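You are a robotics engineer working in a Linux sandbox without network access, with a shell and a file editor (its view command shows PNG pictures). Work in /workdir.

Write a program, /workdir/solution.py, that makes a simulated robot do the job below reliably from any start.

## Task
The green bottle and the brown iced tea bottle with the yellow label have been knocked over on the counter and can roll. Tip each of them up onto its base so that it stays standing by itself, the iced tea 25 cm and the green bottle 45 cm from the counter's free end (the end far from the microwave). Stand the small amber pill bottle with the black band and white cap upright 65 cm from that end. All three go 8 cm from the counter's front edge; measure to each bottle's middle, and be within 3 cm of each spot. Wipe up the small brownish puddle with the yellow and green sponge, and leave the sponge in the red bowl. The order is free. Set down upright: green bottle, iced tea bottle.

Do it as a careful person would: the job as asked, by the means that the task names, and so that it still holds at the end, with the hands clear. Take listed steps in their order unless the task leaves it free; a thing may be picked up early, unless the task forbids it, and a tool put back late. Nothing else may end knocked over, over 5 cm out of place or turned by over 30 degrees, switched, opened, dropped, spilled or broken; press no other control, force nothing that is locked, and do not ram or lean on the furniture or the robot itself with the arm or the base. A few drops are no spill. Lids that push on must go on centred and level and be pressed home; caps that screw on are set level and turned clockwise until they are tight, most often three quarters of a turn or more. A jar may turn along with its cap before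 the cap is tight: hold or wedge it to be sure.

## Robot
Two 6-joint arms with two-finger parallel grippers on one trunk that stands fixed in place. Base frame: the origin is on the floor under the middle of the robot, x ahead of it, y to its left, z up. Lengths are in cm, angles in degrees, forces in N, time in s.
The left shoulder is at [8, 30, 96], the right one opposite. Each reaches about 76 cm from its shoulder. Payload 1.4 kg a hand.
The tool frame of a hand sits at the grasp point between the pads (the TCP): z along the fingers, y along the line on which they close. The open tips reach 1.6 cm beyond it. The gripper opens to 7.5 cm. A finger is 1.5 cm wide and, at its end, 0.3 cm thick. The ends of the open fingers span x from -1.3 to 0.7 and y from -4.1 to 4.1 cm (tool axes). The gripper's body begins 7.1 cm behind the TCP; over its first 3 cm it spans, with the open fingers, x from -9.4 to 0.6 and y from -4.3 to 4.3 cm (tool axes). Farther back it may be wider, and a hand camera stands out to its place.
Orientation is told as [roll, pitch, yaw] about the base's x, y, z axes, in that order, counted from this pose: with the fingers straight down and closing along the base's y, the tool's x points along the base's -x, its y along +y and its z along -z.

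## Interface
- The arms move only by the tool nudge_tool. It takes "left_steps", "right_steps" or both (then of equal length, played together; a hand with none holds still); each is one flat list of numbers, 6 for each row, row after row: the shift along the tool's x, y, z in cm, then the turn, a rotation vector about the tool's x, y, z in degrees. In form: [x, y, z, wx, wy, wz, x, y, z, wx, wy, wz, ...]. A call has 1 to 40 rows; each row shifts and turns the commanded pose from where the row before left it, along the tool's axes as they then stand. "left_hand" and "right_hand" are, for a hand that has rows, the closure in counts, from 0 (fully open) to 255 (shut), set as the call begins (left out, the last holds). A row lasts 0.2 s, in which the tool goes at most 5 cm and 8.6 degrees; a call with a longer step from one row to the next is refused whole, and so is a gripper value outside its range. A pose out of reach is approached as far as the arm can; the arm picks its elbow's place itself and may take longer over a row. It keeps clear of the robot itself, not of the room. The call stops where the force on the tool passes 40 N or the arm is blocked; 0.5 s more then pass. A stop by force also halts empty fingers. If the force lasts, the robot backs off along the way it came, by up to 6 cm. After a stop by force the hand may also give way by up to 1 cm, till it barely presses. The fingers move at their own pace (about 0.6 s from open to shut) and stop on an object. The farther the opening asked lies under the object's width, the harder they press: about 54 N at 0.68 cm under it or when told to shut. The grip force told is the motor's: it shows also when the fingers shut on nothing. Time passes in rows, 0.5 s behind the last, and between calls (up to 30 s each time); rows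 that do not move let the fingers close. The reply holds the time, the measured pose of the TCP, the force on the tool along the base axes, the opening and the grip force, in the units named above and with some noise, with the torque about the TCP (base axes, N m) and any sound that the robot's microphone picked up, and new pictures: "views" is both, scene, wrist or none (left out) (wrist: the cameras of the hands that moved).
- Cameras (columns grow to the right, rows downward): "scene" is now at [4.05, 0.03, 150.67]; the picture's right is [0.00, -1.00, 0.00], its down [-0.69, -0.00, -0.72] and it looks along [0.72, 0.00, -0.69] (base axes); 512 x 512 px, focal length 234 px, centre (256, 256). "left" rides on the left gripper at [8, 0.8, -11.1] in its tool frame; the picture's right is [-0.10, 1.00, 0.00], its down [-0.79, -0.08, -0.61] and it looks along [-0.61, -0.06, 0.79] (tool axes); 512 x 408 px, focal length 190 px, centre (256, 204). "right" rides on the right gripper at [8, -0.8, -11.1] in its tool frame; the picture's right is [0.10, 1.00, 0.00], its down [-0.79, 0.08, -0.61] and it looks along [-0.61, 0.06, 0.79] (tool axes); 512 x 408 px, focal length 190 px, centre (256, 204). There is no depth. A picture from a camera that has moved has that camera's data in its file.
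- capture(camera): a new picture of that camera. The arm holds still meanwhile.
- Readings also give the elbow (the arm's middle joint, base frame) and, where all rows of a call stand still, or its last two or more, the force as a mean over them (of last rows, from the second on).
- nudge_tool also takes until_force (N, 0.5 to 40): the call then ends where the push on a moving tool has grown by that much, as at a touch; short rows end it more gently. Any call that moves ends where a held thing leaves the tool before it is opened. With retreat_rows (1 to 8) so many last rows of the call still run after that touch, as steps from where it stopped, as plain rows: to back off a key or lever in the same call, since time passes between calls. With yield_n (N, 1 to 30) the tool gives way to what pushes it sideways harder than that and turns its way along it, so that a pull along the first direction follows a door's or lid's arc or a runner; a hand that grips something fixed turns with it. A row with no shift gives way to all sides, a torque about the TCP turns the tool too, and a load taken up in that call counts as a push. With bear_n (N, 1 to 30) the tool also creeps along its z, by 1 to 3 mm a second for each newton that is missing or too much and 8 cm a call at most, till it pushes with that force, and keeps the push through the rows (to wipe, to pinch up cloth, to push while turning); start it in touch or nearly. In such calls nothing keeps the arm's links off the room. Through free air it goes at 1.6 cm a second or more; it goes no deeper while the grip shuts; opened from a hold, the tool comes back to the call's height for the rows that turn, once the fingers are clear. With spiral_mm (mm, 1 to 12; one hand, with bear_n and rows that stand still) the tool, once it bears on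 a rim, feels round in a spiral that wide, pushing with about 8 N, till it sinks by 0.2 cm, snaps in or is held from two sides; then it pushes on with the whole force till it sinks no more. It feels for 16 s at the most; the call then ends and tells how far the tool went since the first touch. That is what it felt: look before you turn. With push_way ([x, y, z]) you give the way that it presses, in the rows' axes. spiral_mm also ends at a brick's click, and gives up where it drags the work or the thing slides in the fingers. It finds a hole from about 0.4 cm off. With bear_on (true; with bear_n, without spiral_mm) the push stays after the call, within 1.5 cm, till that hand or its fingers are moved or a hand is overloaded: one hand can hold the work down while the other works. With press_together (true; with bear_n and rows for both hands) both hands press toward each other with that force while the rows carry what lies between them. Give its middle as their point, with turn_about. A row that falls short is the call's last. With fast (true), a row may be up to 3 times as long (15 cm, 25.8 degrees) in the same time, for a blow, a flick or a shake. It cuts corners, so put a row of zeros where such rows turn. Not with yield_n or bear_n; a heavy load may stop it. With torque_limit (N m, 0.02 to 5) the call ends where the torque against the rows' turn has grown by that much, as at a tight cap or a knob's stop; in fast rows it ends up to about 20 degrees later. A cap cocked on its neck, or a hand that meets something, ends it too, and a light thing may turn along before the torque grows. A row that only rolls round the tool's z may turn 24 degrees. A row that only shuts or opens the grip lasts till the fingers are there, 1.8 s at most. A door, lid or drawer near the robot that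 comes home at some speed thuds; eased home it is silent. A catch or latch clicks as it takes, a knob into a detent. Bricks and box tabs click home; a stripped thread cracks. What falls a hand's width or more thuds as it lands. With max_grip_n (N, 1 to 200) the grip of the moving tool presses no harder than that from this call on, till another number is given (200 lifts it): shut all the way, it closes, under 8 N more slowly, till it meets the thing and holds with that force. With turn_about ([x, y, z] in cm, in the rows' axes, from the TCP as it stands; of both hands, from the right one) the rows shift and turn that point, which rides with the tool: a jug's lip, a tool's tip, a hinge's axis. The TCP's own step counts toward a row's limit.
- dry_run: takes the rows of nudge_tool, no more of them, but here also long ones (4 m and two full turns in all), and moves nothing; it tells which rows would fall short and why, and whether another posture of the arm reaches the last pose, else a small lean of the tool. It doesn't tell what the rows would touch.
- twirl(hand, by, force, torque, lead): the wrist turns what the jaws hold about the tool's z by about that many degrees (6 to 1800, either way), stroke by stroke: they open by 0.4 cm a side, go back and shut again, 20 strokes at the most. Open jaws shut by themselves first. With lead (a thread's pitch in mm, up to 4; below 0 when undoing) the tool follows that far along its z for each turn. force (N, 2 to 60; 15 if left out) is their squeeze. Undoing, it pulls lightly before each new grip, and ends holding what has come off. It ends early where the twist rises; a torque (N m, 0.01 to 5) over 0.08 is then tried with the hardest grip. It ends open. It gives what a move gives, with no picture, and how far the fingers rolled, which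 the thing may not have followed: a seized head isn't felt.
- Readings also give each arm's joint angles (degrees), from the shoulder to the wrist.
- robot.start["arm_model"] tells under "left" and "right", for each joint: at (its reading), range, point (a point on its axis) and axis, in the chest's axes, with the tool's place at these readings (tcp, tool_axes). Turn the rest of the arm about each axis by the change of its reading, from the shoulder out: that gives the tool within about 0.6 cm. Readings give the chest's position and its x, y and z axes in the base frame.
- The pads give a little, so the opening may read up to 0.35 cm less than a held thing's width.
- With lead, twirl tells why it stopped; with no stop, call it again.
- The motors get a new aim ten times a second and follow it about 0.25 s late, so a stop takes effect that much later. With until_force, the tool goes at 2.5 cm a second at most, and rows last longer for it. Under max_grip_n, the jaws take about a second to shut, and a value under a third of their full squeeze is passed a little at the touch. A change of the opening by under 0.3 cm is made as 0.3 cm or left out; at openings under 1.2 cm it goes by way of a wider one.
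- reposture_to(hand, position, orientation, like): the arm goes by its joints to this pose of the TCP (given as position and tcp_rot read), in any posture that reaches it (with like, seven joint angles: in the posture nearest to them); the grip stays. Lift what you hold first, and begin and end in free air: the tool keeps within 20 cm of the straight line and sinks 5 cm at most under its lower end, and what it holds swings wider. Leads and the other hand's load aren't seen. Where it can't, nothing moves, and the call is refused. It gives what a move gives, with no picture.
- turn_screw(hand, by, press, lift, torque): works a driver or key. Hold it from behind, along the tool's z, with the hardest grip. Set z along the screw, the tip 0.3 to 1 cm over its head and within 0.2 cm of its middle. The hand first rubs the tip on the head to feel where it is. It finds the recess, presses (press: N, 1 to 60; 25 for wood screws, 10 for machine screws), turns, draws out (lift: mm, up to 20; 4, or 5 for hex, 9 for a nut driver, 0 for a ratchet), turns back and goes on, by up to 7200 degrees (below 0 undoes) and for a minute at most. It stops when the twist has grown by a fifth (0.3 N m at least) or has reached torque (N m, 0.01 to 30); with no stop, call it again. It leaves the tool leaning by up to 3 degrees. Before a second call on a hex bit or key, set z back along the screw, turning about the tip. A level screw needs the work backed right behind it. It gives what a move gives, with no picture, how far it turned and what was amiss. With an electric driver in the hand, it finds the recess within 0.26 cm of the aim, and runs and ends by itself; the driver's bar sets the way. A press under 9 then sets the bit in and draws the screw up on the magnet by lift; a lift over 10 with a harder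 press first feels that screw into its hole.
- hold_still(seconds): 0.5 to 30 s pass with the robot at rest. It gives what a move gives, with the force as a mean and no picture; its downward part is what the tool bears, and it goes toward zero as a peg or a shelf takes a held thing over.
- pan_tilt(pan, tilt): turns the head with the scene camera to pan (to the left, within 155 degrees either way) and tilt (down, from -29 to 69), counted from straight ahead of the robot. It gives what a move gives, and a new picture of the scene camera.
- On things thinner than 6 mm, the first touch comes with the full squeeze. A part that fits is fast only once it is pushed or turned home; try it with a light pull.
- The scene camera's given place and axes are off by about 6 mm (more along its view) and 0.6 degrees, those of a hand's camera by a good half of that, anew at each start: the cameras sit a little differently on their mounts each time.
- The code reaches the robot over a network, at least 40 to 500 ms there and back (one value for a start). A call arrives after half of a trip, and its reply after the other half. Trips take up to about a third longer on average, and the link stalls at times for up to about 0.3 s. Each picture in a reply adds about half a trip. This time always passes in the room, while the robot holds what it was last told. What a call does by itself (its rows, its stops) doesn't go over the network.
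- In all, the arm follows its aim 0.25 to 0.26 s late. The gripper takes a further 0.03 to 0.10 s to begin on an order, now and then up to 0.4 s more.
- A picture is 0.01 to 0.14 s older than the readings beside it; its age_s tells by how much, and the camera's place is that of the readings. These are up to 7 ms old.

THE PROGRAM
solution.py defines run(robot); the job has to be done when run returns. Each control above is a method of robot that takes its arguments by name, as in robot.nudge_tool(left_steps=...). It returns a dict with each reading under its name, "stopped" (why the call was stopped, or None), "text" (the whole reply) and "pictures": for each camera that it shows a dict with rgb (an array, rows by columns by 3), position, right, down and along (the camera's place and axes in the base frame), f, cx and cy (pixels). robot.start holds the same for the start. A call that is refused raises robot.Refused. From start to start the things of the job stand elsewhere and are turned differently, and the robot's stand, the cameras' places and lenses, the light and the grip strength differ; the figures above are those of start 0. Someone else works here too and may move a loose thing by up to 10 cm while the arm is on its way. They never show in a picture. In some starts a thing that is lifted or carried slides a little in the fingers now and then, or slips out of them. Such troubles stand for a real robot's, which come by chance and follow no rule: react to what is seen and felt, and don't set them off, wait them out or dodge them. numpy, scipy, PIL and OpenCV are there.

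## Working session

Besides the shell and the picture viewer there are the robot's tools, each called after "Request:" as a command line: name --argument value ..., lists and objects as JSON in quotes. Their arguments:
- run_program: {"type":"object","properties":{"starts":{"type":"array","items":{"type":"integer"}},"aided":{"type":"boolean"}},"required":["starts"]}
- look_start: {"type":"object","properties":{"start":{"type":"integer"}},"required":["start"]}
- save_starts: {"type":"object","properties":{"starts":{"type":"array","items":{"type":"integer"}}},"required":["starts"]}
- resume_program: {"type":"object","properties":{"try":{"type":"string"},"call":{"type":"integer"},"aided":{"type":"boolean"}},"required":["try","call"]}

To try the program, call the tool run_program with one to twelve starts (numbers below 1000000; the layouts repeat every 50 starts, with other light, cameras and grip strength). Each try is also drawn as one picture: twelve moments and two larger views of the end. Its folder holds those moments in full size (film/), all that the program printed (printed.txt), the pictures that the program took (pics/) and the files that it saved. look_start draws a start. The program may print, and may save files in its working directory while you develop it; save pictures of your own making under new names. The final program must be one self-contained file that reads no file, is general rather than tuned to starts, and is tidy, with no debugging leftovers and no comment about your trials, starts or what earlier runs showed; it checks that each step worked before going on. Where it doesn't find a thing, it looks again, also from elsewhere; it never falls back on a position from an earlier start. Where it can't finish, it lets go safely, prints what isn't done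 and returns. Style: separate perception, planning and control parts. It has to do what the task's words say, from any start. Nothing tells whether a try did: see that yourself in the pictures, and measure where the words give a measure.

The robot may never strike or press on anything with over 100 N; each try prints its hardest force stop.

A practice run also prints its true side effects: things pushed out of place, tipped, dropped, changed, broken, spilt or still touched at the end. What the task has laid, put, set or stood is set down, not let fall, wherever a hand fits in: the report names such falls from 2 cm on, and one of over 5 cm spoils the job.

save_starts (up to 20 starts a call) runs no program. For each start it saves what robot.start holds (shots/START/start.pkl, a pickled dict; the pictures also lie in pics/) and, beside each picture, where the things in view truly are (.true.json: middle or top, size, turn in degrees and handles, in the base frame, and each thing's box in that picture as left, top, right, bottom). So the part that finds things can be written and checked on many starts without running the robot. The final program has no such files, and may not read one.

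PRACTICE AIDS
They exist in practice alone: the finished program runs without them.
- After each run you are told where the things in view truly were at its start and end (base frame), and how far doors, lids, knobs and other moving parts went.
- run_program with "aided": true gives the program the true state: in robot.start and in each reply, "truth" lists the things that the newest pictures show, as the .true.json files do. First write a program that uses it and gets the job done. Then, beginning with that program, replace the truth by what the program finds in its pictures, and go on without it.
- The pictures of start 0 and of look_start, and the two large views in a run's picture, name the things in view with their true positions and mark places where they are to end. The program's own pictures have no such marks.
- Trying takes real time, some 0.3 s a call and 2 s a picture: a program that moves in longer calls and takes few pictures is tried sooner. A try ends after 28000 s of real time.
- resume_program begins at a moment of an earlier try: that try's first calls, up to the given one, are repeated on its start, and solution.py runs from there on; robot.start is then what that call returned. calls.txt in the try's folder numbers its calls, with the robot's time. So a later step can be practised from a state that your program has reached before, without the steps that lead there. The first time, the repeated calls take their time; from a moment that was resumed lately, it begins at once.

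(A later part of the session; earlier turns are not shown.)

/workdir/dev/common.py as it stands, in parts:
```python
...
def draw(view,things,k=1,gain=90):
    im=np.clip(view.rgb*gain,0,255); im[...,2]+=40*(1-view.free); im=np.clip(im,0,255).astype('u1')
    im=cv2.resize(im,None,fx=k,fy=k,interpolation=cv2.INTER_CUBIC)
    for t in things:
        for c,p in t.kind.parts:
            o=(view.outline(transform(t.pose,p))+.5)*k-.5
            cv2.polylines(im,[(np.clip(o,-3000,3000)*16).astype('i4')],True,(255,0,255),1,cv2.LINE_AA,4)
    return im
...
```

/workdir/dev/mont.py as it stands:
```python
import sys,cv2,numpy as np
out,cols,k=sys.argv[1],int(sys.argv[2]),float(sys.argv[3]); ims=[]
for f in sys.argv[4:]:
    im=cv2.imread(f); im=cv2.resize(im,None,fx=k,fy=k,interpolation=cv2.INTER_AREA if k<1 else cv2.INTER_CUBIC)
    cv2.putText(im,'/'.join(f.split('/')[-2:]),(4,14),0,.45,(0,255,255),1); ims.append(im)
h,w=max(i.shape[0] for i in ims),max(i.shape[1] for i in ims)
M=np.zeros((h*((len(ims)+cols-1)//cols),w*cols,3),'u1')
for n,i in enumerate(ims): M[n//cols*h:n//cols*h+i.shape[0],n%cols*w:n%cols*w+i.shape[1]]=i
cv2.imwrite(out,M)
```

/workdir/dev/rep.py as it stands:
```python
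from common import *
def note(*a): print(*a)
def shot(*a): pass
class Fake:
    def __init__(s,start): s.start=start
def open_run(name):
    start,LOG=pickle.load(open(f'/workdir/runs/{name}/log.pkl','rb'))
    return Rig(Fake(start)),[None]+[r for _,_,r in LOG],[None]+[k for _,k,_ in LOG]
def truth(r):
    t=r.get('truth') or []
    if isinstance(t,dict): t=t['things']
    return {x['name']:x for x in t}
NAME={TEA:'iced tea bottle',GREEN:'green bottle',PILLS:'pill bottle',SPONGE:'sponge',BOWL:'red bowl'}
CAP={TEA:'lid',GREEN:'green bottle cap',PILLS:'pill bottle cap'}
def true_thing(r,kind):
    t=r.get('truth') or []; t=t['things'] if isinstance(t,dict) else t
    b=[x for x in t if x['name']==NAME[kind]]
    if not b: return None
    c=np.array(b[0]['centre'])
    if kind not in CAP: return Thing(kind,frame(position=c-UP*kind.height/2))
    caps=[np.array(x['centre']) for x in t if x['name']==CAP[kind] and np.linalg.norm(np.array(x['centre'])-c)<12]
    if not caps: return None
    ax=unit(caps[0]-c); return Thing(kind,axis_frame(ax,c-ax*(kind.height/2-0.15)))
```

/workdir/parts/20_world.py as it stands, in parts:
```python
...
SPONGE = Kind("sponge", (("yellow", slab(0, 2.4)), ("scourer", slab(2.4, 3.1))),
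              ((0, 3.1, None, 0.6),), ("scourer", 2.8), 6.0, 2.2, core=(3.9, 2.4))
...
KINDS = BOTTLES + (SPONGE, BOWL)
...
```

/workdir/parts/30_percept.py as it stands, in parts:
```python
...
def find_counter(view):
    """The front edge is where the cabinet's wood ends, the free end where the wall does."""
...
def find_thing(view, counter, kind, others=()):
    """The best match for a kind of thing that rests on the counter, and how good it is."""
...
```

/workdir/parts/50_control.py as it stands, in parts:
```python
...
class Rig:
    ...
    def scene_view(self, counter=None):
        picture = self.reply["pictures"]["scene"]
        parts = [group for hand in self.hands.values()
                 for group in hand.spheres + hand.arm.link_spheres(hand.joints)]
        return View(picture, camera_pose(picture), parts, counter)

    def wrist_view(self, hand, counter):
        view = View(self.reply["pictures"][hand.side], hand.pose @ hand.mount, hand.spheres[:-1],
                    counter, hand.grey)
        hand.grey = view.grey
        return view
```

```bash
cd /workdir; grep -v "found\|puddle None" runs/009_start1/printed.txt | cut -c1-170 | head -150
```

```text
[4] counter [ 33.57 -49.87  92.5 ] 4.22
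[4] sponge share 0.00
[4] sponge share 0.00
[4] puddle [55.56 24.37 89.62  0.  ]
[4] grasp green bottle left 1.84 [ 49.7   -2.87 100.66] [ 0.94  0.02 -0.34]
[6] look left [ 55.7  14.7  95.4  13.1 141.9  27.3] [0.84 1.9 ]
[6] again green bottle [0.7  0.35]
[6]   moved green bottle [ 3.08 -0.39 -0.08] 0.00
[6] grasp green bottle left 1.83 [ 52.78  -3.27 100.58] [ 0.94  0.   -0.34]
[8] look left [ 51.3  19.4  91.7  10.5 136.7  25. ] [0.42 0.36]
[8] again sponge [0.21 0.  ]
[8] searched sponge [0.21 0.  ]
Starting over with the green bottle: the sponge is no longer where it was
[13] counter [ 33.56 -49.87  92.5 ] 4.22
[13] sponge share 0.00
[13] sponge share 0.00
[13] puddle [57.33 24.4  89.67  0.  ]
[13] grasp iced tea bottle right 1.90 [ 45.22 -22.17  95.44] [ 0.42  0.01 -0.91]
[15] look right [12.2 13.1 79.3 62.4 94.9  9.2] [0.35 2.11]
[15] again iced tea bottle [0.83 0.83]
[15]   moved iced tea bottle [ 0.03  0.07 -0.02] 0.66
[19] gripped 6.36 [-0.04 -0.05 -0.01]
[22] look right [11.4 17.8 83.5 60.  92.7  7.8] [0.27 0.39]
[22] in hand 1 [0.59 0.65] [0.21 1.  ] [ 42.75 -22.3   98.58] [-1.   -0.05  0.06]
[22] carry 0.80 [ 41.63 -25.07 101.48] [ 0.61 -0.68 -0.41]
[25] look right [  34.6    6.6  116.1   41.7  151.4 -107.8] [0.44 2.44]
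[25] in hand 1 [0.57 0.79] [1.92 8.1 ] [ 42.06 -24.56 105.5 ] [-0.11  0.05  0.99]
[25] carry 0.81 [ 41.29 -24.71 100.59] [ 0.57 -0.63 -0.53]
[30] down [0.17 0.05 1.04] 6.36
[31] look right [  34.6    8.   114.5   48.3  146.8 -103.5] [0.21 0.61]
[31] in hand 1 [0.62 0.65] [0.58 0.78] [ 41.46 -24.5  104.42] [-0.02  0.02  1.  ]
[36] counter [ 33.57 -49.86  92.5 ] 4.22
[36] sponge share 0.00
[36] sponge share 0.00
[36] puddle [57.22 24.46 89.66  0.  ]
[36] grasp pill bottle left 1.90 [ 57.63  25.04 101.3 ] [ 0.87 -0.   -0.5 ]
[38] look left [  6.6  -0.2 106.5  14.3  94.1   4.4] [0.45 0.63]
[38] again pill bottle [0.49 0.51]
[38] searched pill bottle [0.49 0.51]
[38]   moved pill bottle [ 0.25 -0.14 -0.04] 0.00
[38] grasp pill bottle left 1.84 [ 57.88  24.92 101.26] [ 0.86  0.06 -0.5 ]
[41] look left [  9.2   1.8 104.7  15.1  99.7   7.8] [0.1  0.13]
[41] again pill bottle [0.45 0.53]
[41] searched pill bottle [0.45 0.53]
[41]   moved pill bottle [ 0.15 -0.06 -0.06] 0.00
[41] grasp pill bottle left 1.82 [ 58.03  24.89 101.2 ] [ 0.86  0.13 -0.5 ]
[43] look left [ 11.7   3.3 103.   16.2 105.9  11.4] [0.15 0.2 ]
[43] again pill bottle [0.56 0.65]
[43]   moved pill bottle [ 0.01  0.1  -0.04] 0.00
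[43] grasp pill bottle left 1.83 [ 58.03  25.03 101.15] [ 0.84  0.2  -0.5 ]
[45] look left [ 14.1   4.9 101.3  17.6 111.9  15.6] [0.05 0.1 ]
[45] again pill bottle [0.61 0.66]
[45]   moved pill bottle [-0.07  0.07  0.  ] 0.00
[45] grasp pill bottle left 1.83 [ 57.97  25.07 101.16] [ 0.86  0.13 -0.5 ]
[48] look left [ 11.9   3.2 103.1  16.7 106.4  11.7] [0.25 0.17]
[48] again pill bottle [0.57 0.63]
[48]   moved pill bottle [ 0.14 -0.06 -0.04] 0.00
[48] grasp pill bottle left 1.82 [ 58.11  24.97 101.12] [ 0.86  0.06 -0.5 ]
[50] look left [  9.    2.5 104.5  14.6  99.8   7.8] [0.12 0.31]
[50] again pill bottle [0.56 0.5 ]
[50]   moved pill bottle [ 0.18 -0.09 -0.06] 0.00
Starting over with the pill bottle: the left hand does not come to rest over the pill bottle
[55] counter [ 33.55 -49.86  92.5 ] 4.22
[55] sponge share 0.00
[55] sponge share 0.00
[55] puddle [56.   24.36 89.62  0.  ]
[55] grasp sponge left 1.98 [40.16 46.3  94.7 ] [ 0.42  0.49 -0.77]
[57] look left [-20.9  -2.6 102.4  43.7 105.5  23. ] [0.74 0.72]
[57] again sponge [0.93 0.87]
[57]   moved sponge [-0.19 -0.25  0.15] 0.00
[57] grasp sponge left 1.91 [39.31 45.29 94.85] [ 0.42  0.48 -0.77]
[61] look left [-18.5  -3.4 103.9  44.7 108.   25.2] [0.03 0.18]
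[61] again sponge [0.91 0.84]
[61]   moved sponge [0.   0.01 0.07] 0.00
[64] gripped 4.17 [ 0.16  0.04 -0.07]
[67] look left [-19.8   1.2 109.3  35.8 107.6  24.3] [0.2  0.39]
[67] in hand 1 [0.71 0.54] [ 1.6  12.37] [40.19 46.18 95.44] [0.15 0.17 0.97]
[67] carry 0.96 [49.1  42.21 95.99] [ 0.64 -0.46 -0.61]
[69] look left [-27.8  20.3  85.2  45.8  45.2 -51.9] [0.21 1.63]
[69] in hand 1 [0.55 0.71] [0.84 7.71] [49.98 41.6  98.61] [-0.08  0.06  0.99]
[69] carry 0.80 [49.34 40.   95.38] [ 0.64 -0.3  -0.71]
[71] look left [-21.6  18.7  90.   37.9  57.2 -37.8] [0.21 0.25]
[71] in hand 1 [0.6  0.55] [0.16 1.99] [50.94 40.06 96.49] [0.01 0.   1.  ]
[71] carry 0.96 [49.29 39.97 95.49] [ 0.64 -0.33 -0.7 ]
[77] down [ 0.45 -0.08 -0.84] 3.90
[78] wiped [ 2.8  -0.52 -0.46] 3.90
[82] look left [-26.6  29.5  73.   48.7  53.5 -44.8] [0.28 0.23]
[82] in hand 1 [0.53 0.51] [0.23 4.13] [52.96 44.53 96.7 ] [ 0.07 -0.02  1.  ]
[82] carry 0.93 [39.06 44.88 95.56] [ 0.75 -0.07 -0.65]
[84] look left [-34.2  -4.  116.9  27.3  60.5 -29. ] [0.09 0.37]
[84] in hand 1 [0.55 0.51] [0.17 2.62] [40.41 45.33 96.71] [ 0.04 -0.    1.  ]
[84] carry 0.90 [39.01 44.83 95.62] [ 0.76 -0.11 -0.64]
[90] down [ 0.67  0.18 -1.03] 3.90
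[91] look left [-35.5  -2.2 126.7  12.4  55.8 -31.2] None
[91] in hand 1 [0.46 0.74] [1.05 3.17] [40.8  45.29 94.02] [ 0.01 -0.03  1.  ]
[96] counter [ 33.58 -49.87  92.5 ] 4.22
[96] sponge share 0.00
[96] sponge share 0.00
[96] grasp sponge left 0.54 [38.   45.19 94.7 ] [ 0.99 -0.08 -0.09]
[98] look left [-51.4 -20.4 150.7 -31.8  34.3  -5.2] None
[98] again sponge [0.6  0.86]
[98]   moved sponge [-0.17 -0.04 -0.08] 0.00
[102] gripped 3.51 [0.1  0.11 0.32]
[105] look left [-45.2 -10.9 156.1 -47.1  42.3  -3.4] None
[105] in hand 1 [0.58 0.55] [1.74 9.21] [39.12 44.57 98.5 ] [-0.14  0.03  0.99]
[105] carry -0.56 [74.74 27.71 99.2 ] [ 0.9  -0.23 -0.36]
[108] look left [-2.5 54.  33.1 25.6 73.4 -6.7] None
[108] in hand 1 [0.63 0.26] [1.07 3.92] [ 72.96  28.24 105.5 ] [ 0.19 -0.06  0.98]
[108] again red bowl [0.51 0.73]
[108]   moved red bowl [ 1.03  0.16 -0.11] 0.00
Starting over with the sponge: the sponge cannot get to its place in this grip
[108] carry 0.85 [39.9  30.13 94.07] [ 0.9   0.4  -0.16]
[110] look left [ 16.  -16.7 156.9 -35.9 128.1   7.9] None
[110] in hand 5 [0.44 0.4 ] [ 1.17 16.29] [41.21 30.38 96.26] [-0.25 -0.12  0.96]
[110] carry 0.61 [39.6  29.76 94.92] [ 0.81  0.4  -0.43]
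[112] look left [ 13.5 -18.1 140.2   1.8 124.4  20.2] None
[112] in hand 1 [0.71 0.  ] [ 0.29 11.54] [40.8  30.53 96.83] [0.18 0.09 0.98]
[112] carry 0.67 [39.13 29.5  94.39] [ 0.87  0.42 -0.24]
[114] look left [ 17.5 -20.6 150.9 -18.5 130.1  13.9] None
[114] in hand 1 [ 0.56 -0.  ] [0.18 2.42] [40.5  30.04 97.4 ] [-0.03 -0.01  1.  ]
[114] carry 0.81 [39.33 29.51 94.34] [ 0.87  0.41 -0.28]
[117] down [ 0.48 -0.05  0.92] 3.04
[118] look left [ 16.4 -15.8 154.4 -27.3 128.5  14.6] None
[118] in hand 5 [0.25 0.03] [ 0.99 14.53] [40.2  29.78 95.8 ] [-0.27 -0.07  0.96]
[123] counter [ 33.57 -49.86  92.5 ] 4.22
[123] sponge share 0.00
[123] sponge share 0.00
[123] grasp green bottle left 1.84 [ 49.7   -2.82 100.66] [ 0.93  0.13 -0.34]
[126] look left [ 56.6  23.2  79.7  29.3 145.8  37.5] [0.67 0.97]
[126] again green bottle [0.58 0.29]
[126]   moved green bottle [ 2.27 -0.41 -0.09] 0.00
[126] grasp green bottle left 1.77 [ 51.97  -3.26 100.58] [ 0.94  0.05 -0.34]
[128] look left [ 52.7  22.5  86.   17.4 139.9  29.4] [0.19 0.26]
[128] again green bottle [0.66 0.07]
[128]   moved green bottle [ 1.61  0.08 -0.29] 0.00
[128] grasp green bottle left 1.80 [ 53.58  -3.2  100.28] [ 0.94 -0.01 -0.34]
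[130] look left [ 49.4  21.   88.4  11.6 134.1  24.3] [0.14 0.36]
[130] again green bottle [0.68 0.  ]
[130]   moved green bottle [-0.35 -0.28 -0.17] 0.00
[134] gripped 0.00 [ 0.21 -0.19  0.14]
Starting over with the green bottle: the fingers have missed the green bottle
[139] counter [ 33.57 -49.86  92.5 ] 4.22
[139] sponge share 0.00
[139] sponge share 0.00
[139] grasp pill bottle left 1.90 [ 57.62  25.03 101.3 ] [ 0.87 -0.   -0.5 ]
[141] look left [  6.9  -0.1 105.5  15.4  94.2   5.1] [0.46 0.84]
[141] again pill bottle [0.45 0.53]
[141] searched pill bottle [0.45 0.53]
[141]   moved pill bottle [ 0.3  -0.11 -0.09] 0.00
[141] grasp pill bottle left 1.82 [ 57.92  24.95 101.21] [ 0.86  0.07 -0.5 ]
```

View /workdir/runs/009_start1/film.png

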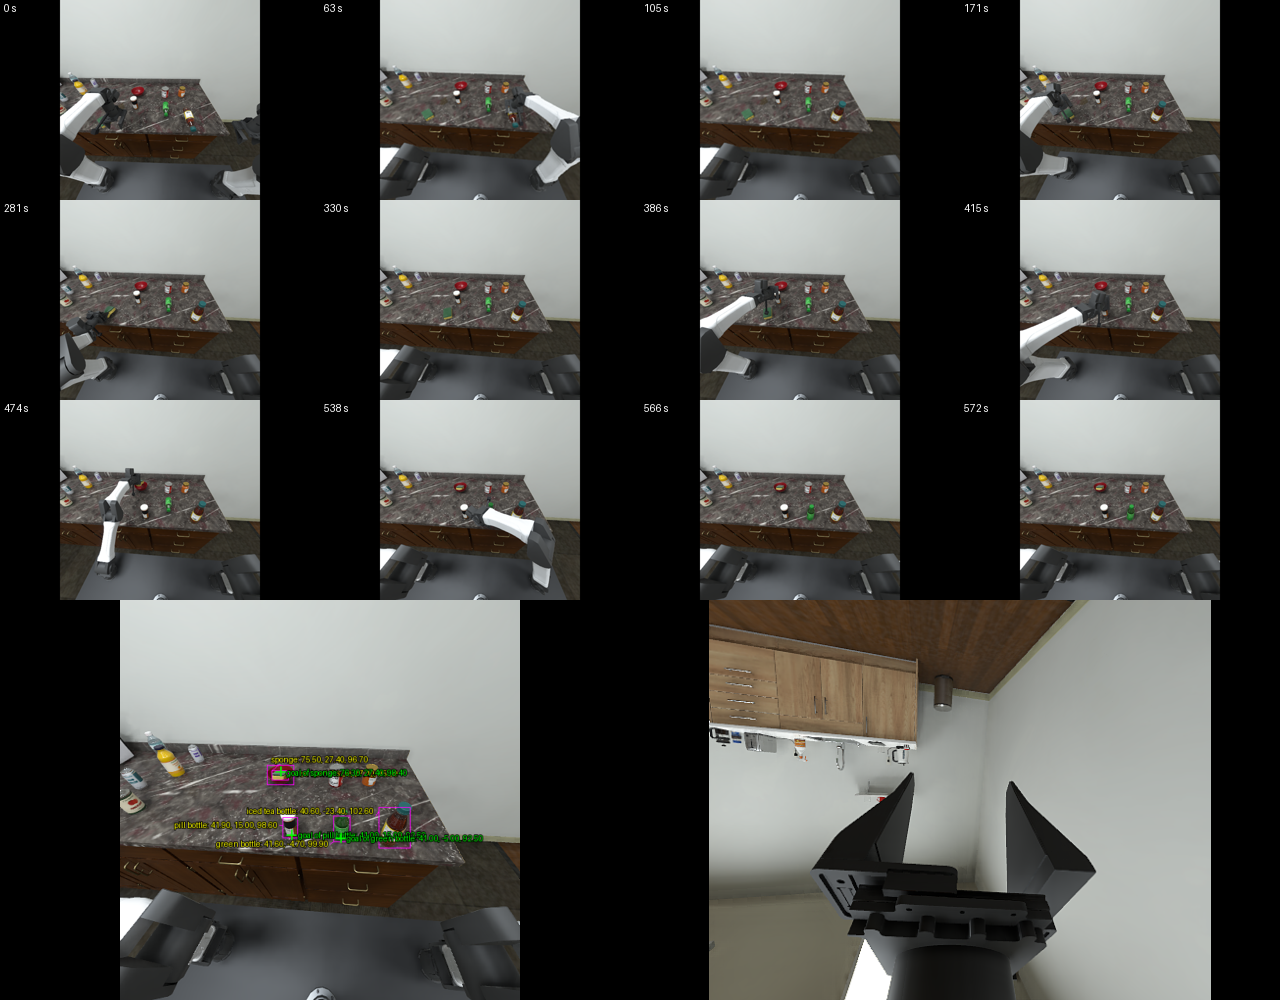

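```bash
cd /workdir/runs; ls -l --time-style=full-iso 009_start1 | awk '{print $7,$9}' | sort | sed -n '1,6p;40,44p;90,200p' | cut -c1-60; ls 009_start1/pics | wc -l; ls -l --time-style=full-iso 008_start8 | awk '{print $7,$9}' | sort | sed -n '1,4p;36,200p' | cut -c1-60; nproc; uptime
```

```text
 
00:00:00.000000000 calls.txt
00:00:00.000000000 film.png
10:23:17.938482928 solution.py
10:24:33.887276583 fit_004_0.png
10:26:03.759275710 fit_006_1.png
10:40:32.155267268 fit_071_35.png
10:44:15.183265100 fit_082_36.png
10:44:15.207265100 fit_082_37.png
10:46:02.567264056 fit_084_38.png
10:46:02.587264056 fit_084_39.png
11:07:33.755251504 fit_179_85.png
11:10:10.503249980 fit_188_86.png
11:10:32.707249764 fit_190_87.png
11:11:10.335249399 fit_192_88.png
11:11:10.355249398 fit_192_89.png
11:11:52.855248985 fit_199_90.png
11:11:52.875248985 fit_199_91.png
11:12:37.819248548 fit_202_92.png
11:12:37.839248548 fit_202_93.png
11:13:08.023248255 fit_207_94.png
11:13:08.043248254 fit_207_95.png
11:13:54.895247799 fit_213_96.png
11:14:06.240932807 pics
11:14:06.251247689 calls_full.txt
11:14:06.327247688 fit_215_97.png
11:14:06.327247688 printed.txt
11:14:06.439247687 log.pkl
11:14:58.955247176 film
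212
 
00:00:00.000000000 calls.txt
00:00:00.000000000 film.png
09:33:42.181214498 solution.py
09:49:19.527297137 fit_094_31.png
09:50:13.571296612 fit_098_32.png
09:50:13.599296612 fit_098_33.png
09:50:51.339588851 pics
09:50:52.407296234 fit_100_34.png
09:50:52.435296234 fit_100_35.png
09:53:39.891294606 calls_full.txt
09:53:39.899294606 printed.txt
09:53:39.943294606 log.pkl
09:55:36.107293477 film
2
 11:15:39 up  3:22,  0 users,  load average: 0.01, 0.03, 0.02
```

```bash
cd /workdir/runs/009_start1; python3 - <<'EOF'
import glob,os,re
f=sorted(glob.glob('fit_*.png'),key=os.path.getmtime); t0=os.path.getmtime('solution.py'); last=(0,t0); out=[]
for x in f:
    n=int(x[4:7]); t=os.path.getmtime(x)
    if n!=last[0]: out.append('%d:%.0fs'%(n,t-last[1])); last=(n,t)
print(' '.join(out))
EOF
sed -n '66,100p' calls_full.txt | cut -c1-150; grep -v "found\|puddle None" printed.txt | cut -c1-170 | sed -n '170,215p'
```

```text
4:76s 6:90s 13:127s 15:56s 22:68s 25:60s 31:46s 36:74s 38:47s 41:29s 43:23s 45:15s 48:23s 50:15s 55:58s 57:33s 61:23s 67:75s 69:63s 71:33s 82:223s 84:107s 91:77s 96:51s 98:38s 105:81s 108:89s 110:79s 112:37s 114:30s 118:49s 123:72s 126:53s 128:17s 130:17s 139:103s 141:41s 144:23s 146:16s 154:57s 156:34s 162:51s 167:60s 169:42s 175:87s 177:59s 179:31s 188:157s 190:22s 192:38s 199:43s 202:45s 207:30s 213:47s 215:11s
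[66] nudge_tool {'left_steps': 1} t=183.9 p=[40.14, 45.8, 97.44] F=[-0.2, -0.3, -2.9] w=3.86 g=7.4 stop=None | ''
[67] nudge_tool {'left_steps': 1, 'views': 'both'} t=184.7 p=[40.15, 45.8, 97.44] F=[0.3, -0.4, -2.7] w=3.86 g=7.7 stop=None | ''
[68] nudge_tool {'left_steps': 28} t=192.0 p=[49.57, 42.5, 99.73] F=[-5.6, -4.7, -2.4] w=3.86 g=7.1 stop=None | ''
[69] nudge_tool {'left_steps': 1, 'views': 'both'} t=192.9 p=[49.57, 42.49, 99.73] F=[-3.1, -1.7, -1.0] w=3.86 g=7.5 stop=None | ''
[70] nudge_tool {'left_steps': 6} t=195.9 p=[50.55, 40.43, 97.84] F=[1.5, 0.4, -0.9] w=3.86 g=7.4 stop=None | ''
[71] nudge_tool {'left_steps': 1, 'views': 'both'} t=196.8 p=[50.55, 40.42, 97.85] F=[2.3, 0.9, 1.2] w=3.86 g=7.9 stop=None | ''
[72] nudge_tool {'left_steps': 1} t=198.8 p=[50.3, 40.17, 98.39] F=[4.2, 2.8, 0.7] w=3.86 g=7.4 stop=None | ''
[73] nudge_tool {'left_steps': 4} t=200.2 p=[50.12, 39.97, 96.86] F=[3.0, 0.7, 0.8] w=3.86 g=7.6 stop=None | ''
[74] nudge_tool {'left_steps': 1} t=201.1 p=[50.17, 40.01, 96.74] F=[-1.2, -0.9, 0.6] w=3.86 g=7.9 stop=None | ''
[75] nudge_tool {'left_steps': 6, 'bear_n': 4, 'push_way': [0.7189426016880116, -0.0202818946855032, 0.6947734740374301]} t=203.0 p=[50.28, 40.03, 95.
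[76] nudge_tool {'left_steps': 6, 'bear_n': 4, 'push_way': [0.7235343570364194, -0.028818316256125083, 0.689686551149185]} t=204.9 p=[50.53, 40.02, 94
[77] nudge_tool {'left_steps': 6, 'bear_n': 4, 'push_way': [0.7339334120602142, -0.03719573677407073, 0.6782021998102676]} t=206.7 p=[50.64, 39.97, 94
[78] nudge_tool {'left_steps': 39, 'bear_n': 4, 'push_way': [0.7384584907498638, -0.04304765566191679, 0.6729234405052674]} t=215.2 p=[55.24, 44.93, 9
[79] nudge_tool {'left_steps': 6} t=217.1 p=[53.2, 45.02, 94.9] F=[-3.2, -3.3, -0.4] w=3.86 g=8.2 stop=None | ''
[80] nudge_tool {'left_steps': 5} t=218.8 p=[52.53, 45.01, 97.09] F=[-4.5, -2.0, -2.3] w=3.86 g=7.2 stop=None | ''
[81] nudge_tool {'left_steps': 1} t=219.7 p=[52.59, 45.07, 98.23] F=[-4.5, -3.1, -2.0] w=3.86 g=7.2 stop=None | ''
[82] nudge_tool {'left_steps': 1, 'views': 'both'} t=220.6 p=[52.59, 45.08, 98.24] F=[-4.3, -2.8, -2.6] w=3.86 g=8.0 stop=None | ''
[83] nudge_tool {'left_steps': 11} t=230.7 p=[39.99, 45.44, 98.25] F=[3.8, 5.0, 1.9] w=3.86 g=7.9 stop=None | ''
[84] nudge_tool {'left_steps': 1, 'views': 'both'} t=231.6 p=[39.99, 45.43, 98.24] F=[2.9, 1.7, 1.0] w=3.86 g=7.7 stop=None | ''
[85] nudge_tool {'left_steps': 4} t=233.9 p=[39.8, 45.55, 98.4] F=[2.0, 0.2, 0.6] w=3.86 g=7.9 stop=None | ''
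[86] nudge_tool {'left_steps': 4} t=235.4 p=[39.93, 45.36, 97.16] F=[-0.1, 0.2, 1.2] w=3.86 g=8.4 stop=None | ''
[87] nudge_tool {'left_steps': 1} t=236.3 p=[39.93, 45.41, 96.46] F=[-0.2, -0.4, 1.7] w=3.86 g=7.5 stop=None | ''
[88] nudge_tool {'left_steps': 6, 'bear_n': 4, 'push_way': [0.7733947298341052, -0.007189176887419732, 0.6338839859158084]} t=238.2 p=[40.18, 45.5, 95
[89] nudge_tool {'left_steps': 6, 'bear_n': 4, 'push_way': [0.7828219181000121, -0.020820917582706145, 0.621897366076776]} t=240.0 p=[40.45, 45.51, 94
[90] nudge_tool {'left_steps': 6, 'bear_n': 4, 'push_way': [0.7922481840779863, -0.02647088219090149, 0.6096245625146421]} t=241.9 p=[40.59, 45.53, 94
[91] nudge_tool {'left_steps': 1, 'views': 'both'} t=242.8 p=[40.59, 45.53, 94.52] F=[-1.3, 0.2, 4.6] w=3.9 g=8.7 stop=None | ''
[92] nudge_tool {'left_steps': 5, 'max_grip_n': 200, 'left_hand': 0} t=245.5 p=[40.46, 45.51, 94.27] F=[-0.9, 0.9, 3.1] w=7.49 g=0.1 stop=None | ''
[93] nudge_tool {'left_steps': 9} t=248.0 p=[38.09, 45.41, 100.03] F=[0.7, -1.4, -3.7] w=7.49 g=0.0 stop=None | ''
[94] nudge_tool {'left_steps': 18} t=252.3 p=[11.17, 58.97, 120.05] F=[2.1, 0.1, -0.1] w=7.49 g=0.1 stop=None | ''
[95] nudge_tool {'left_steps': 5, 'max_grip_n': 200, 'left_hand': 0} t=253.9 p=[11.1, 59.0, 120.07] F=[1.2, -0.1, -1.3] w=7.49 g=0.1 stop=None | ''
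[96] pan_tilt {'pan': 4.218720452128237, 'tilt': 45.0} t=255.1 p=[11.14, -58.53, 119.91] F=[-0.1, 0.3, 0.9] w=7.49 g=0.0 stop=None | ''
[97] nudge_tool {'left_steps': 18} t=264.6 p=[36.32, 46.29, 102.63] F=[0.2, 1.6, 1.7] w=7.49 g=0.0 stop=None | ''
[98] nudge_tool {'left_steps': 1, 'views': 'both'} t=265.5 p=[36.31, 46.29, 102.63] F=[0.2, 1.5, 1.1] w=7.49 g=0.1 stop=None | ''
[99] nudge_tool {'left_steps': 1} t=268.9 p=[36.07, 45.65, 102.12] F=[0.5, 2.5, 0.3] w=7.49 g=0.1 stop=None | ''
[100] nudge_tool {'left_steps': 9} t=271.4 p=[38.68, 45.55, 95.11] F=[0.6, -0.2, 3.2] w=7.49 g=0.2 stop=None | ''
[167] sponge share 0.00
[167] sponge share 0.00
[167] grasp sponge left 0.80 [39.89 29.43 94.7 ] [ 0.9   0.34 -0.26]
[169] look left [ 16.5 -32.7 146.5  -2.7 123.8  13.3] None
[169] again sponge [0.59 0.  ]
[169]   moved sponge [ 0.01 -0.12 -0.05] 0.00
[172] gripped 3.74 [0.24 0.06 0.3 ]
[175] look left [ 12.4 -23.5 151.9 -18.1 119.3  11.4] None
[175] in hand 1 [0.5  0.13] [0.86 8.89] [41.61 30.07 96.97] [-0.13 -0.05  0.99]
[175] carry 0.09 [73.57 27.13 99.29] [ 0.91 -0.04 -0.4 ]
[177] look left [ 1.6 47.9 42.1 24.2 87.8  1.2] [0.31 0.66]
[177] in hand 1 [0.51 0.24] [1.02 0.83] [ 73.88  26.98 104.92] [-0.01 -0.    1.  ]
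[177] again red bowl [0.72 0.78]
[177]   moved red bowl [ 0.9  0.2 -0. ] 0.00
[177] carry -0.05 [75.06 27.19 98.61] [ 0.91 -0.05 -0.4 ]
[179] look left [ 0.9 54.9 33.3 26.3 86.4  0.6] [0.09 0.22]
[179] in hand 5 [0.64 0.3 ] [ 3.16 27.8 ] [ 73.78  27.25 104.72] [ 0.46 -0.03  0.89]
[179] again red bowl [0.56 0.67]
[179]   moved red bowl [ 0.38 -0.03 -0.04] 0.00
Starting over with the sponge: the sponge cannot get to its place in this grip
While clearing away: there is no free place for the sponge
[188] counter [ 33.57 -49.86  92.5 ] 4.22
[190] sponge share 0.26
[190] sponge share 0.26
[190] grasp green bottle right 1.88 [55.15 -3.24 94.92] [ 0.71  0.02 -0.71]
[192] look right [ 32.9  38.3  51.   52.2 110.6  23.6] [0.22 0.36]
[192] again green bottle [0.94 0.94]
[192]   moved green bottle [ 0.32 -0.07 -0.  ] 0.72
[196] gripped 5.30 [ 0.15 -0.12 -0.18]
[199] look right [ 31.7  42.5  53.1  48.5 109.7  23. ] [0.24 0.62]
[199] in hand 1 [0.98 0.58] [0.14 0.46] [53.73 -3.7  98.14] [-1.   -0.03  0.05]
[199] carry 0.91 [41.61 -4.91 99.09] [ 0.65 -0.29 -0.7 ]
[202] look right [  53.3   25.6   83.5   62.5  131.4 -105.9] [0.46 0.76]
[202] in hand 1 [0.98 0.  ] [0.13 0.35] [ 41.34  -4.02 101.76] [ 0.02 -0.01  1.  ]
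[202] carry 0.88 [41.69 -4.92 99.05] [ 0.65 -0.29 -0.7 ]
[206] down [ 0.05 -0.16 -0.31] 5.26
[207] look right [  53.1   23.3   92.9   52.9  133.9 -108. ] [0.14 0.3 ]
[207] in hand 1 [0.98 0.17] [0.05 0.72] [41.26 -4.92 99.82] [-0.02  0.01  1.  ]
[213] counter [ 33.55 -49.87  92.5 ] 4.22
[215] sponge share 0.25
[215] sponge share 0.25
The job is done.
```

```bash
cd /workdir/runs; for d in 005_start0 005_start50; do ls -l --time-style=full-iso $d | awk '{print $7,$9}' | sort | cut -c1-60 | grep -v ^00:00; done; R=009_start1; python3 ../dev/mont.py ../view/m.png 3 1 $R/fit_004_0.png $R/fit_006_1.png $R/fit_038_1[3-9].png $R/fit_067_*.png 2>&1; ls $R | grep fit | tr '\n' ' '; head -12 $R/printed.txt
```

```text
 
08:35:00.250757310 solution.py
08:42:51.129298062 pics
08:42:51.151335909 printed.txt
08:43:21.383335615 log.pkl
08:43:42.787335407 film
 
08:35:00.484347156 solution.py
08:44:27.875011347 pics
08:44:27.887334969 printed.txt
08:44:59.707334659 log.pkl
08:45:22.943334433 film
fit_004_0.png fit_006_1.png fit_006_2.png fit_013_3.png fit_015_4.png fit_015_5.png fit_022_6.png fit_022_7.png fit_025_8.png fit_025_9.png fit_031_10.png fit_031_11.png fit_036_12.png fit_038_13.png fit_038_14.png fit_041_15.png fit_041_16.png fit_043_17.png fit_043_18.png fit_045_19.png fit_045_20.png fit_048_21.png fit_048_22.png fit_050_23.png fit_050_24.png fit_055_25.png fit_057_26.png fit_057_27.png fit_061_28.png fit_061_29.png fit_067_30.png fit_067_31.png fit_069_32.png fit_069_33.png fit_071_34.png fit_071_35.png fit_082_36.png fit_082_37.png fit_084_38.png fit_084_39.png fit_091_40.png fit_091_41.png fit_096_42.png fit_098_43.png fit_098_44.png fit_105_45.png fit_105_46.png fit_108_47.png fit_108_48.png fit_110_49.png fit_110_50.png fit_112_51.png fit_112_52.png fit_114_53.png fit_114_54.png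 fit_118_55.png fit_118_56.png fit_123_57.png fit_126_58.png fit_126_59.png fit_128_60.png fit_128_61.png fit_130_62.png fit_130_63.png fit_139_64.png fit_141_65.png fit_141_66.png fit_144_67.png fit_144_68.png fit_146_69.png fit_146_70.png fit_154_71.png fit_154_72.png fit_156_73.png fit_156_74.png fit_162_75.png fit_162_76.png fit_167_77.png fit_169_78.png fit_169_79.png fit_175_80.png fit_175_81.png fit_177_82.png fit_177_83.png fit_179_84.png fit_179_85.png fit_188_86.png fit_190_87.png fit_192_88.png fit_192_89.png fit_199_90.png fit_199_91.png fit_202_92.png fit_202_93.png fit_207_94.png fit_207_95.png fit_213_96.png fit_215_97.png [4] counter [ 33.57 -49.87  92.5 ] 4.22
[4] found sponge 0.86 [ 7.24 96.11  1.55] [0. 0. 1.]
[4] found red bowl 0.84 [44.7  76.55  2.95] [0. 0. 1.]
[4] found pill bottle 0.80 [24.16 74.68  6.2 ] [0. 0. 1.]
[4] found iced tea bottle 0.80 [10.37 27.61  3.3 ] [-1.   -0.04  0.  ]
[4] found green bottle 0.68 [16.07 46.89  7.65] [0. 0. 1.]
[4] sponge share 0.00
[4] sponge share 0.00
[4] puddle [55.56 24.37 89.62  0.  ]
[4] grasp green bottle left 1.84 [ 49.7   -2.87 100.66] [ 0.94  0.02 -0.34]
[6] look left [ 55.7  14.7  95.4  13.1 141.9  27.3] [0.84 1.9 ]
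[6] again green bottle [0.7  0.35]
```

```bash
cd /workdir/dev; python3 - <<'EOF'
from rep import *
rig,R,K=open_run('009_start1')
for i,r in enumerate(R):
    if r and (60<i<122 or 166<i<190):
        T=truth(r)
        if 'sponge' in T and r.get('pictures'):
            s=T['sponge']; cs=np.array(s.get('corners',np.zeros((4,3))))
            rig.reply=r; h=rig.hands['left']; P=h.read_pose
            print(i,'sponge',s['centre'],'top',s.get('top_z'),'cz',cs[:,2],'in tool',(np.array(s['centre'])-P[:3,3])@P[:3,:3],'w',h.width,'bowl',T.get('red bowl',{}).get('centre'))
print(truth(R[175])['sponge'])
EOF
cd ../runs/009_start1; sed -n '176,188p' calls_full.txt | cut -c1-60,140-330 ; sed -n '176,188p' calls_full.txt | cut -c1-150; python3 ../../dev/mont.py ../../view/m.png 3 1 fit_067_30.png fit_105_45.png fit_108_47.png fit_177_82.png fit_179_84.png fit_179_85.png
```

```text
61 sponge [40.6, 46.6, 94.1] top 95.7 cz [92.8 92.8 92.8 94.2] in tool [2.94 0.26 7.76] w 7.49 bowl [78.4, 27.1, 95.5]
67 sponge [40.6, 46.5, 96.7] top 98.6 cz [95.4 95.7 95.7 95.3] in tool [-0.2   0.11  1.09] w 3.86 bowl [78.4, 27.1, 95.5]
69 sponge [50.5, 41.7, 99.0] top 101.3 cz [99.6 99.5 98.5 98.6] in tool [-0.19 -0.08  1.41] w 3.86 bowl [78.4, 27.1, 95.5]
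71 sponge [51.4, 40.0, 97.0] top 99.0 cz [95.6 95.6 96.2 96.2] in tool [-0.06  0.02  1.27] w 3.86 bowl [78.4, 27.1, 95.5]
82 sponge [53.5, 44.4, 97.4] top 99.3 cz [95.9 96.  96.5 96.3] in tool [-0.19 -0.14  1.39] w 3.86 bowl [78.4, 27.1, 95.5]
84 sponge [41.0, 45.3, 97.5] top 99.6 cz [97.3 98.4 96.8 96.8] in tool [-0.13 -0.    1.25] w 3.86 bowl [78.4, 27.1, 95.5]
91 sponge [41.5, 45.4, 94.2] top 96.1 cz [92.8 92.9 93.2 93.3] in tool [-0.3   0.02  0.93] w 3.9 bowl [78.4, 27.1, 95.5]
96 sponge [41.5, 45.2, 94.1] top 95.7 cz [95.4 95.4 94.2 95.4] in tool [ 26.88 -32.09   6.1 ] w 7.49 bowl [78.4, 27.1, 95.5]
98 sponge [41.5, 45.2, 94.1] top 95.7 cz [95.4 95.4 94.2 95.4] in tool [ 8.08 -0.42  5.95] w 7.49 bowl [78.4, 27.1, 95.5]
105 sponge [41.4, 45.3, 96.9] top 99.0 cz [96.7 96.5 95.9 97.9] in tool [ 1.07 -0.05  3.04] w 3.04 bowl [78.4, 27.1, 95.5]
108 sponge [75.9, 27.9, 103.5] top 106.4 cz [104.6 104.3 103.6 103.2] in tool [ 1.15 -0.15  3.06] w 3.04 bowl [78.4, 27.1, 95.5]
110 sponge [43.5, 31.2, 95.6] top 97.9 cz [96.3 95.9 95.4 96.4] in tool [0.85 0.16 2.74] w 3.04 bowl [78.4, 27.1, 95.5]
112 sponge [42.5, 30.9, 95.5] top 98.5 cz [95.2 96.7 96.4 95.5] in tool [ 0.83 -0.06  2.72] w 3.04 bowl [78.4, 27.1, 95.5]
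114 sponge [42.6, 30.6, 96.1] top 98.6 cz [96.4 96.7 96.4 96.6] in tool [0.9  0.1  2.79] w 3.04 bowl [78.4, 27.1, 95.5]
118 sponge [43.1, 30.7, 94.3] top 96.3 cz [95.4 94.4 94.  95.4] in tool [0.33 0.12 2.6 ] w 3.04 bowl [78.4, 27.1, 95.5]
167 sponge [43.1, 30.7, 94.1] top 95.7 cz [92.8 92.8 94.2 92.8] in tool [ 33.72 -36.44  -5.86] w 7.49 bowl [78.4, 27.1, 95.5]
169 sponge [43.1, 30.7, 94.1] top 95.7 cz [92.8 92.8 94.2 92.8] in tool [6.09 0.09 7.05] w 7.49 bowl [78.4, 27.1, 95.5]
175 sponge [42.8, 30.9, 97.0] top 99.0 cz [95.7 96.5 96.4 98.1] in tool [0.14 0.26 2.52] w 3.43 bowl [78.4, 27.1, 95.5]
177 sponge [74.5, 26.9, 104.5] top 106.8 cz [104.6 104.5 105.1 105.2] in tool [ 0.35 -0.36  2.75] w 3.43 bowl [78.4, 27.1, 95.5]
179 sponge [76.3, 27.2, 102.5] top 104.9 cz [102.6 102.6 103.1 103.2] in tool [ 0.37 -0.4   2.85] w 3.43 bowl [78.4, 27.1, 95.5]
188 sponge [75.5, 27.4, 96.7] top 99.9 cz [96.3 97.3 97.1 96.1] in tool [ 30.55 -69.08  -5.71] w 7.45 bowl [76.3, 27.4, 95.5]
189 sponge [75.5, 27.4, 96.7] top 99.9 cz [96.3 97.3 97.1 96.1] in tool [ 30.55 -69.09  -5.65] w 7.45 bowl [76.3, 27.4, 95.5]
{'name': 'sponge', 'centre': [42.8, 30.9, 97.0], 'corners': [[45.9, 35.3, 95.7], [37.8, 32.1, 96.5], [39.7, 26.7, 96.4], [48.1, 29.5, 98.1]], 'top_z': 99.0}
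[176] nudge_tool {'left_steps': 25} t=469.9 p=[72.15, 27.43,
[177] nudge_tool {'left_steps': 1, 'views': 'both'} t=470.8 
[178] nudge_tool {'left_steps': 4} t=473.4 p=[73.89, 27.84, 
[179] nudge_tool {'left_steps': 1, 'views': 'both'} t=474.3 
[180] nudge_tool {'left_steps': 6, 'bear_n': 4, 'push_way': 1, 27.82, 101.11] F=[9.9, -0.5, 2.5] w=3.43 g=7.5 stop=None | ''
[181] nudge_tool {'left_steps': 6, 'bear_n': 4, 'push_way': 02, 27.87, 99.25] F=[9.5, 0.3, 2.3] w=3.43 g=7.6 stop=None | ''
[182] nudge_tool {'left_steps': 6, 'bear_n': 4, 'push_way': 2, 27.8, 98.31] F=[9.9, -0.4, 2.0] w=3.43 g=7.7 stop=None | ''
[183] nudge_tool {'left_steps': 6, 'bear_n': 4, 'push_way': , 27.81, 97.79] F=[5.8, -0.3, 1.9] w=3.43 g=8.1 stop=None | ''
[184] nudge_tool {'left_steps': 5, 'max_grip_n': 200, 'left_one | ''
[185] nudge_tool {'left_steps': 11} t=488.2 p=[68.06, 28.11,
[186] nudge_tool {'left_steps': 33} t=495.5 p=[11.15, 59.36,
[187] nudge_tool {'left_steps': 5, 'max_grip_n': 200, 'left_None | ''
[188] pan_tilt {'pan': 4.218720452128237, 'tilt': 45.0} t=49
[176] nudge_tool {'left_steps': 25} t=469.9 p=[72.15, 27.43, 105.95] F=[-0.7, -0.5, 0.4] w=3.43 g=7.8 stop=None | ''
[177] nudge_tool {'left_steps': 1, 'views': 'both'} t=470.8 p=[72.16, 27.44, 105.93] F=[-7.0, -0.2, -1.6] w=3.43 g=7.5 stop=None | ''
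[178] nudge_tool {'left_steps': 4} t=473.4 p=[73.89, 27.84, 104.0] F=[-15.4, 0.0, -4.2] w=3.43 g=8.2 stop=None | ''
[179] nudge_tool {'left_steps': 1, 'views': 'both'} t=474.3 p=[73.89, 27.82, 104.0] F=[-8.1, -0.6, -2.6] w=3.43 g=7.4 stop=None | ''
[180] nudge_tool {'left_steps': 6, 'bear_n': 4, 'push_way': [0.9155646456189963, 0.013898597388533898, 0.4019306018247347]} t=477.8 p=[74.01, 27.82, 1
[181] nudge_tool {'left_steps': 6, 'bear_n': 4, 'push_way': [0.9076881075899511, 0.014939244829202319, 0.41937944430277757]} t=479.7 p=[74.02, 27.87, 
[182] nudge_tool {'left_steps': 6, 'bear_n': 4, 'push_way': [0.9076803954447641, 0.014944677455910407, 0.41939594220852344]} t=481.6 p=[74.2, 27.8, 98
[183] nudge_tool {'left_steps': 6, 'bear_n': 4, 'push_way': [0.9169624831224064, 0.01356759949364793, 0.3987426799202337]} t=483.4 p=[74.48, 27.81, 97
[184] nudge_tool {'left_steps': 5, 'max_grip_n': 200, 'left_hand': 0} t=485.3 p=[74.36, 27.77, 97.32] F=[5.2, 0.4, 1.3] w=7.45 g=0.1 stop=None | ''
[185] nudge_tool {'left_steps': 11} t=488.2 p=[68.06, 28.11, 103.98] F=[5.8, -0.9, 0.7] w=7.45 g=0.1 stop=None | ''
[186] nudge_tool {'left_steps': 33} t=495.5 p=[11.15, 59.36, 120.67] F=[0.7, 1.0, 1.5] w=7.45 g=0.0 stop=None | ''
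[187] nudge_tool {'left_steps': 5, 'max_grip_n': 200, 'left_hand': 0} t=497.2 p=[11.14, 59.36, 120.66] F=[0.9, 0.4, 1.7] w=7.45 g=0.1 stop=None | ''
[188] pan_tilt {'pan': 4.218720452128237, 'tilt': 45.0} t=498.3 p=[11.16, -58.54, 119.94] F=[0.1, 0.7, 0.0] w=7.49 g=0.2 stop=None | ''
```

View /workdir/view/m.png

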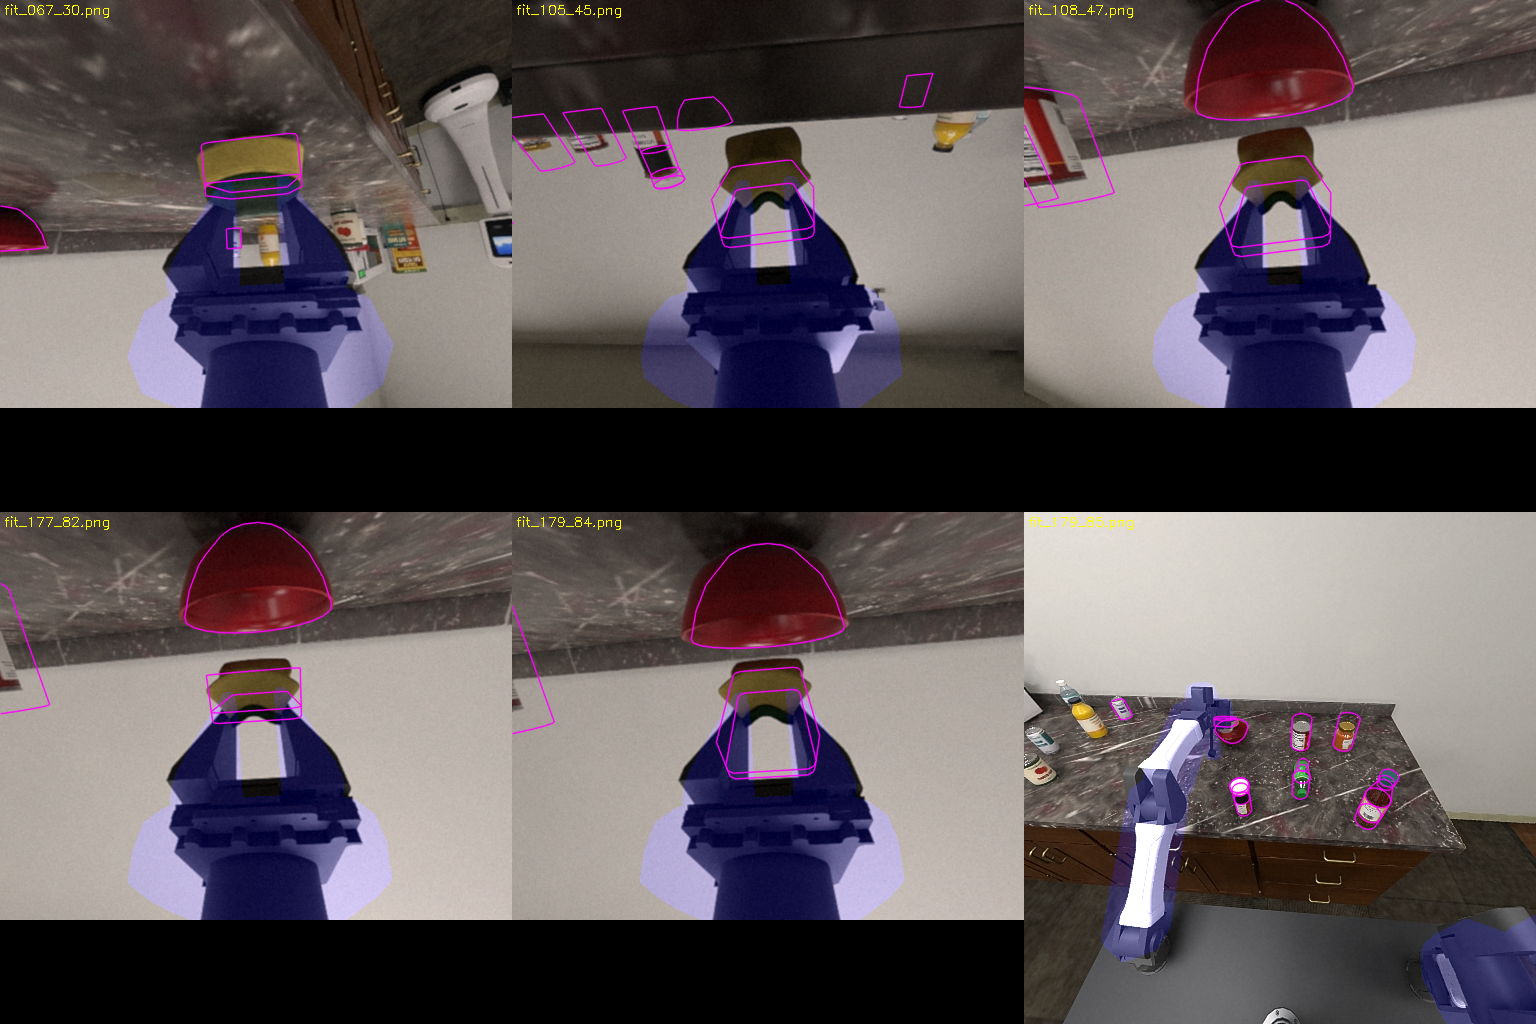

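```bash
cd /workdir/dev; export OMP_NUM_THREADS=1; python3 - <<'EOF'
from rep import *
rig,R,K=open_run('009_start1')
rig.reply=R[4]; C=find_counter(rig.scene_view()); S=rig.scene_view(C)
th={k:find_thing(S,C,k)[0] for k in KINDS}
ims=[draw(S,list(th.values()),3)[550:1150,300:1100]]
rig.reply=R[8]; v=rig.scene_view(C); ims.append(draw(v,[th[SPONGE]],3)[550:1150,100:900])
rig.reply=R[38]; v=rig.wrist_view(rig.hands['left'],C); ims.append(cv2.resize(draw(v,[],1),(800,600)))
rig.reply=R[213]; v=rig.scene_view(C); ims.append(draw(v,[],5)[950:1550,700:1500])
cv2.imwrite('../view/m.png',np.vstack([np.hstack(ims[:2]),np.hstack(ims[2:])])[...,::-1])
EOF
```

```text
(no output)
```

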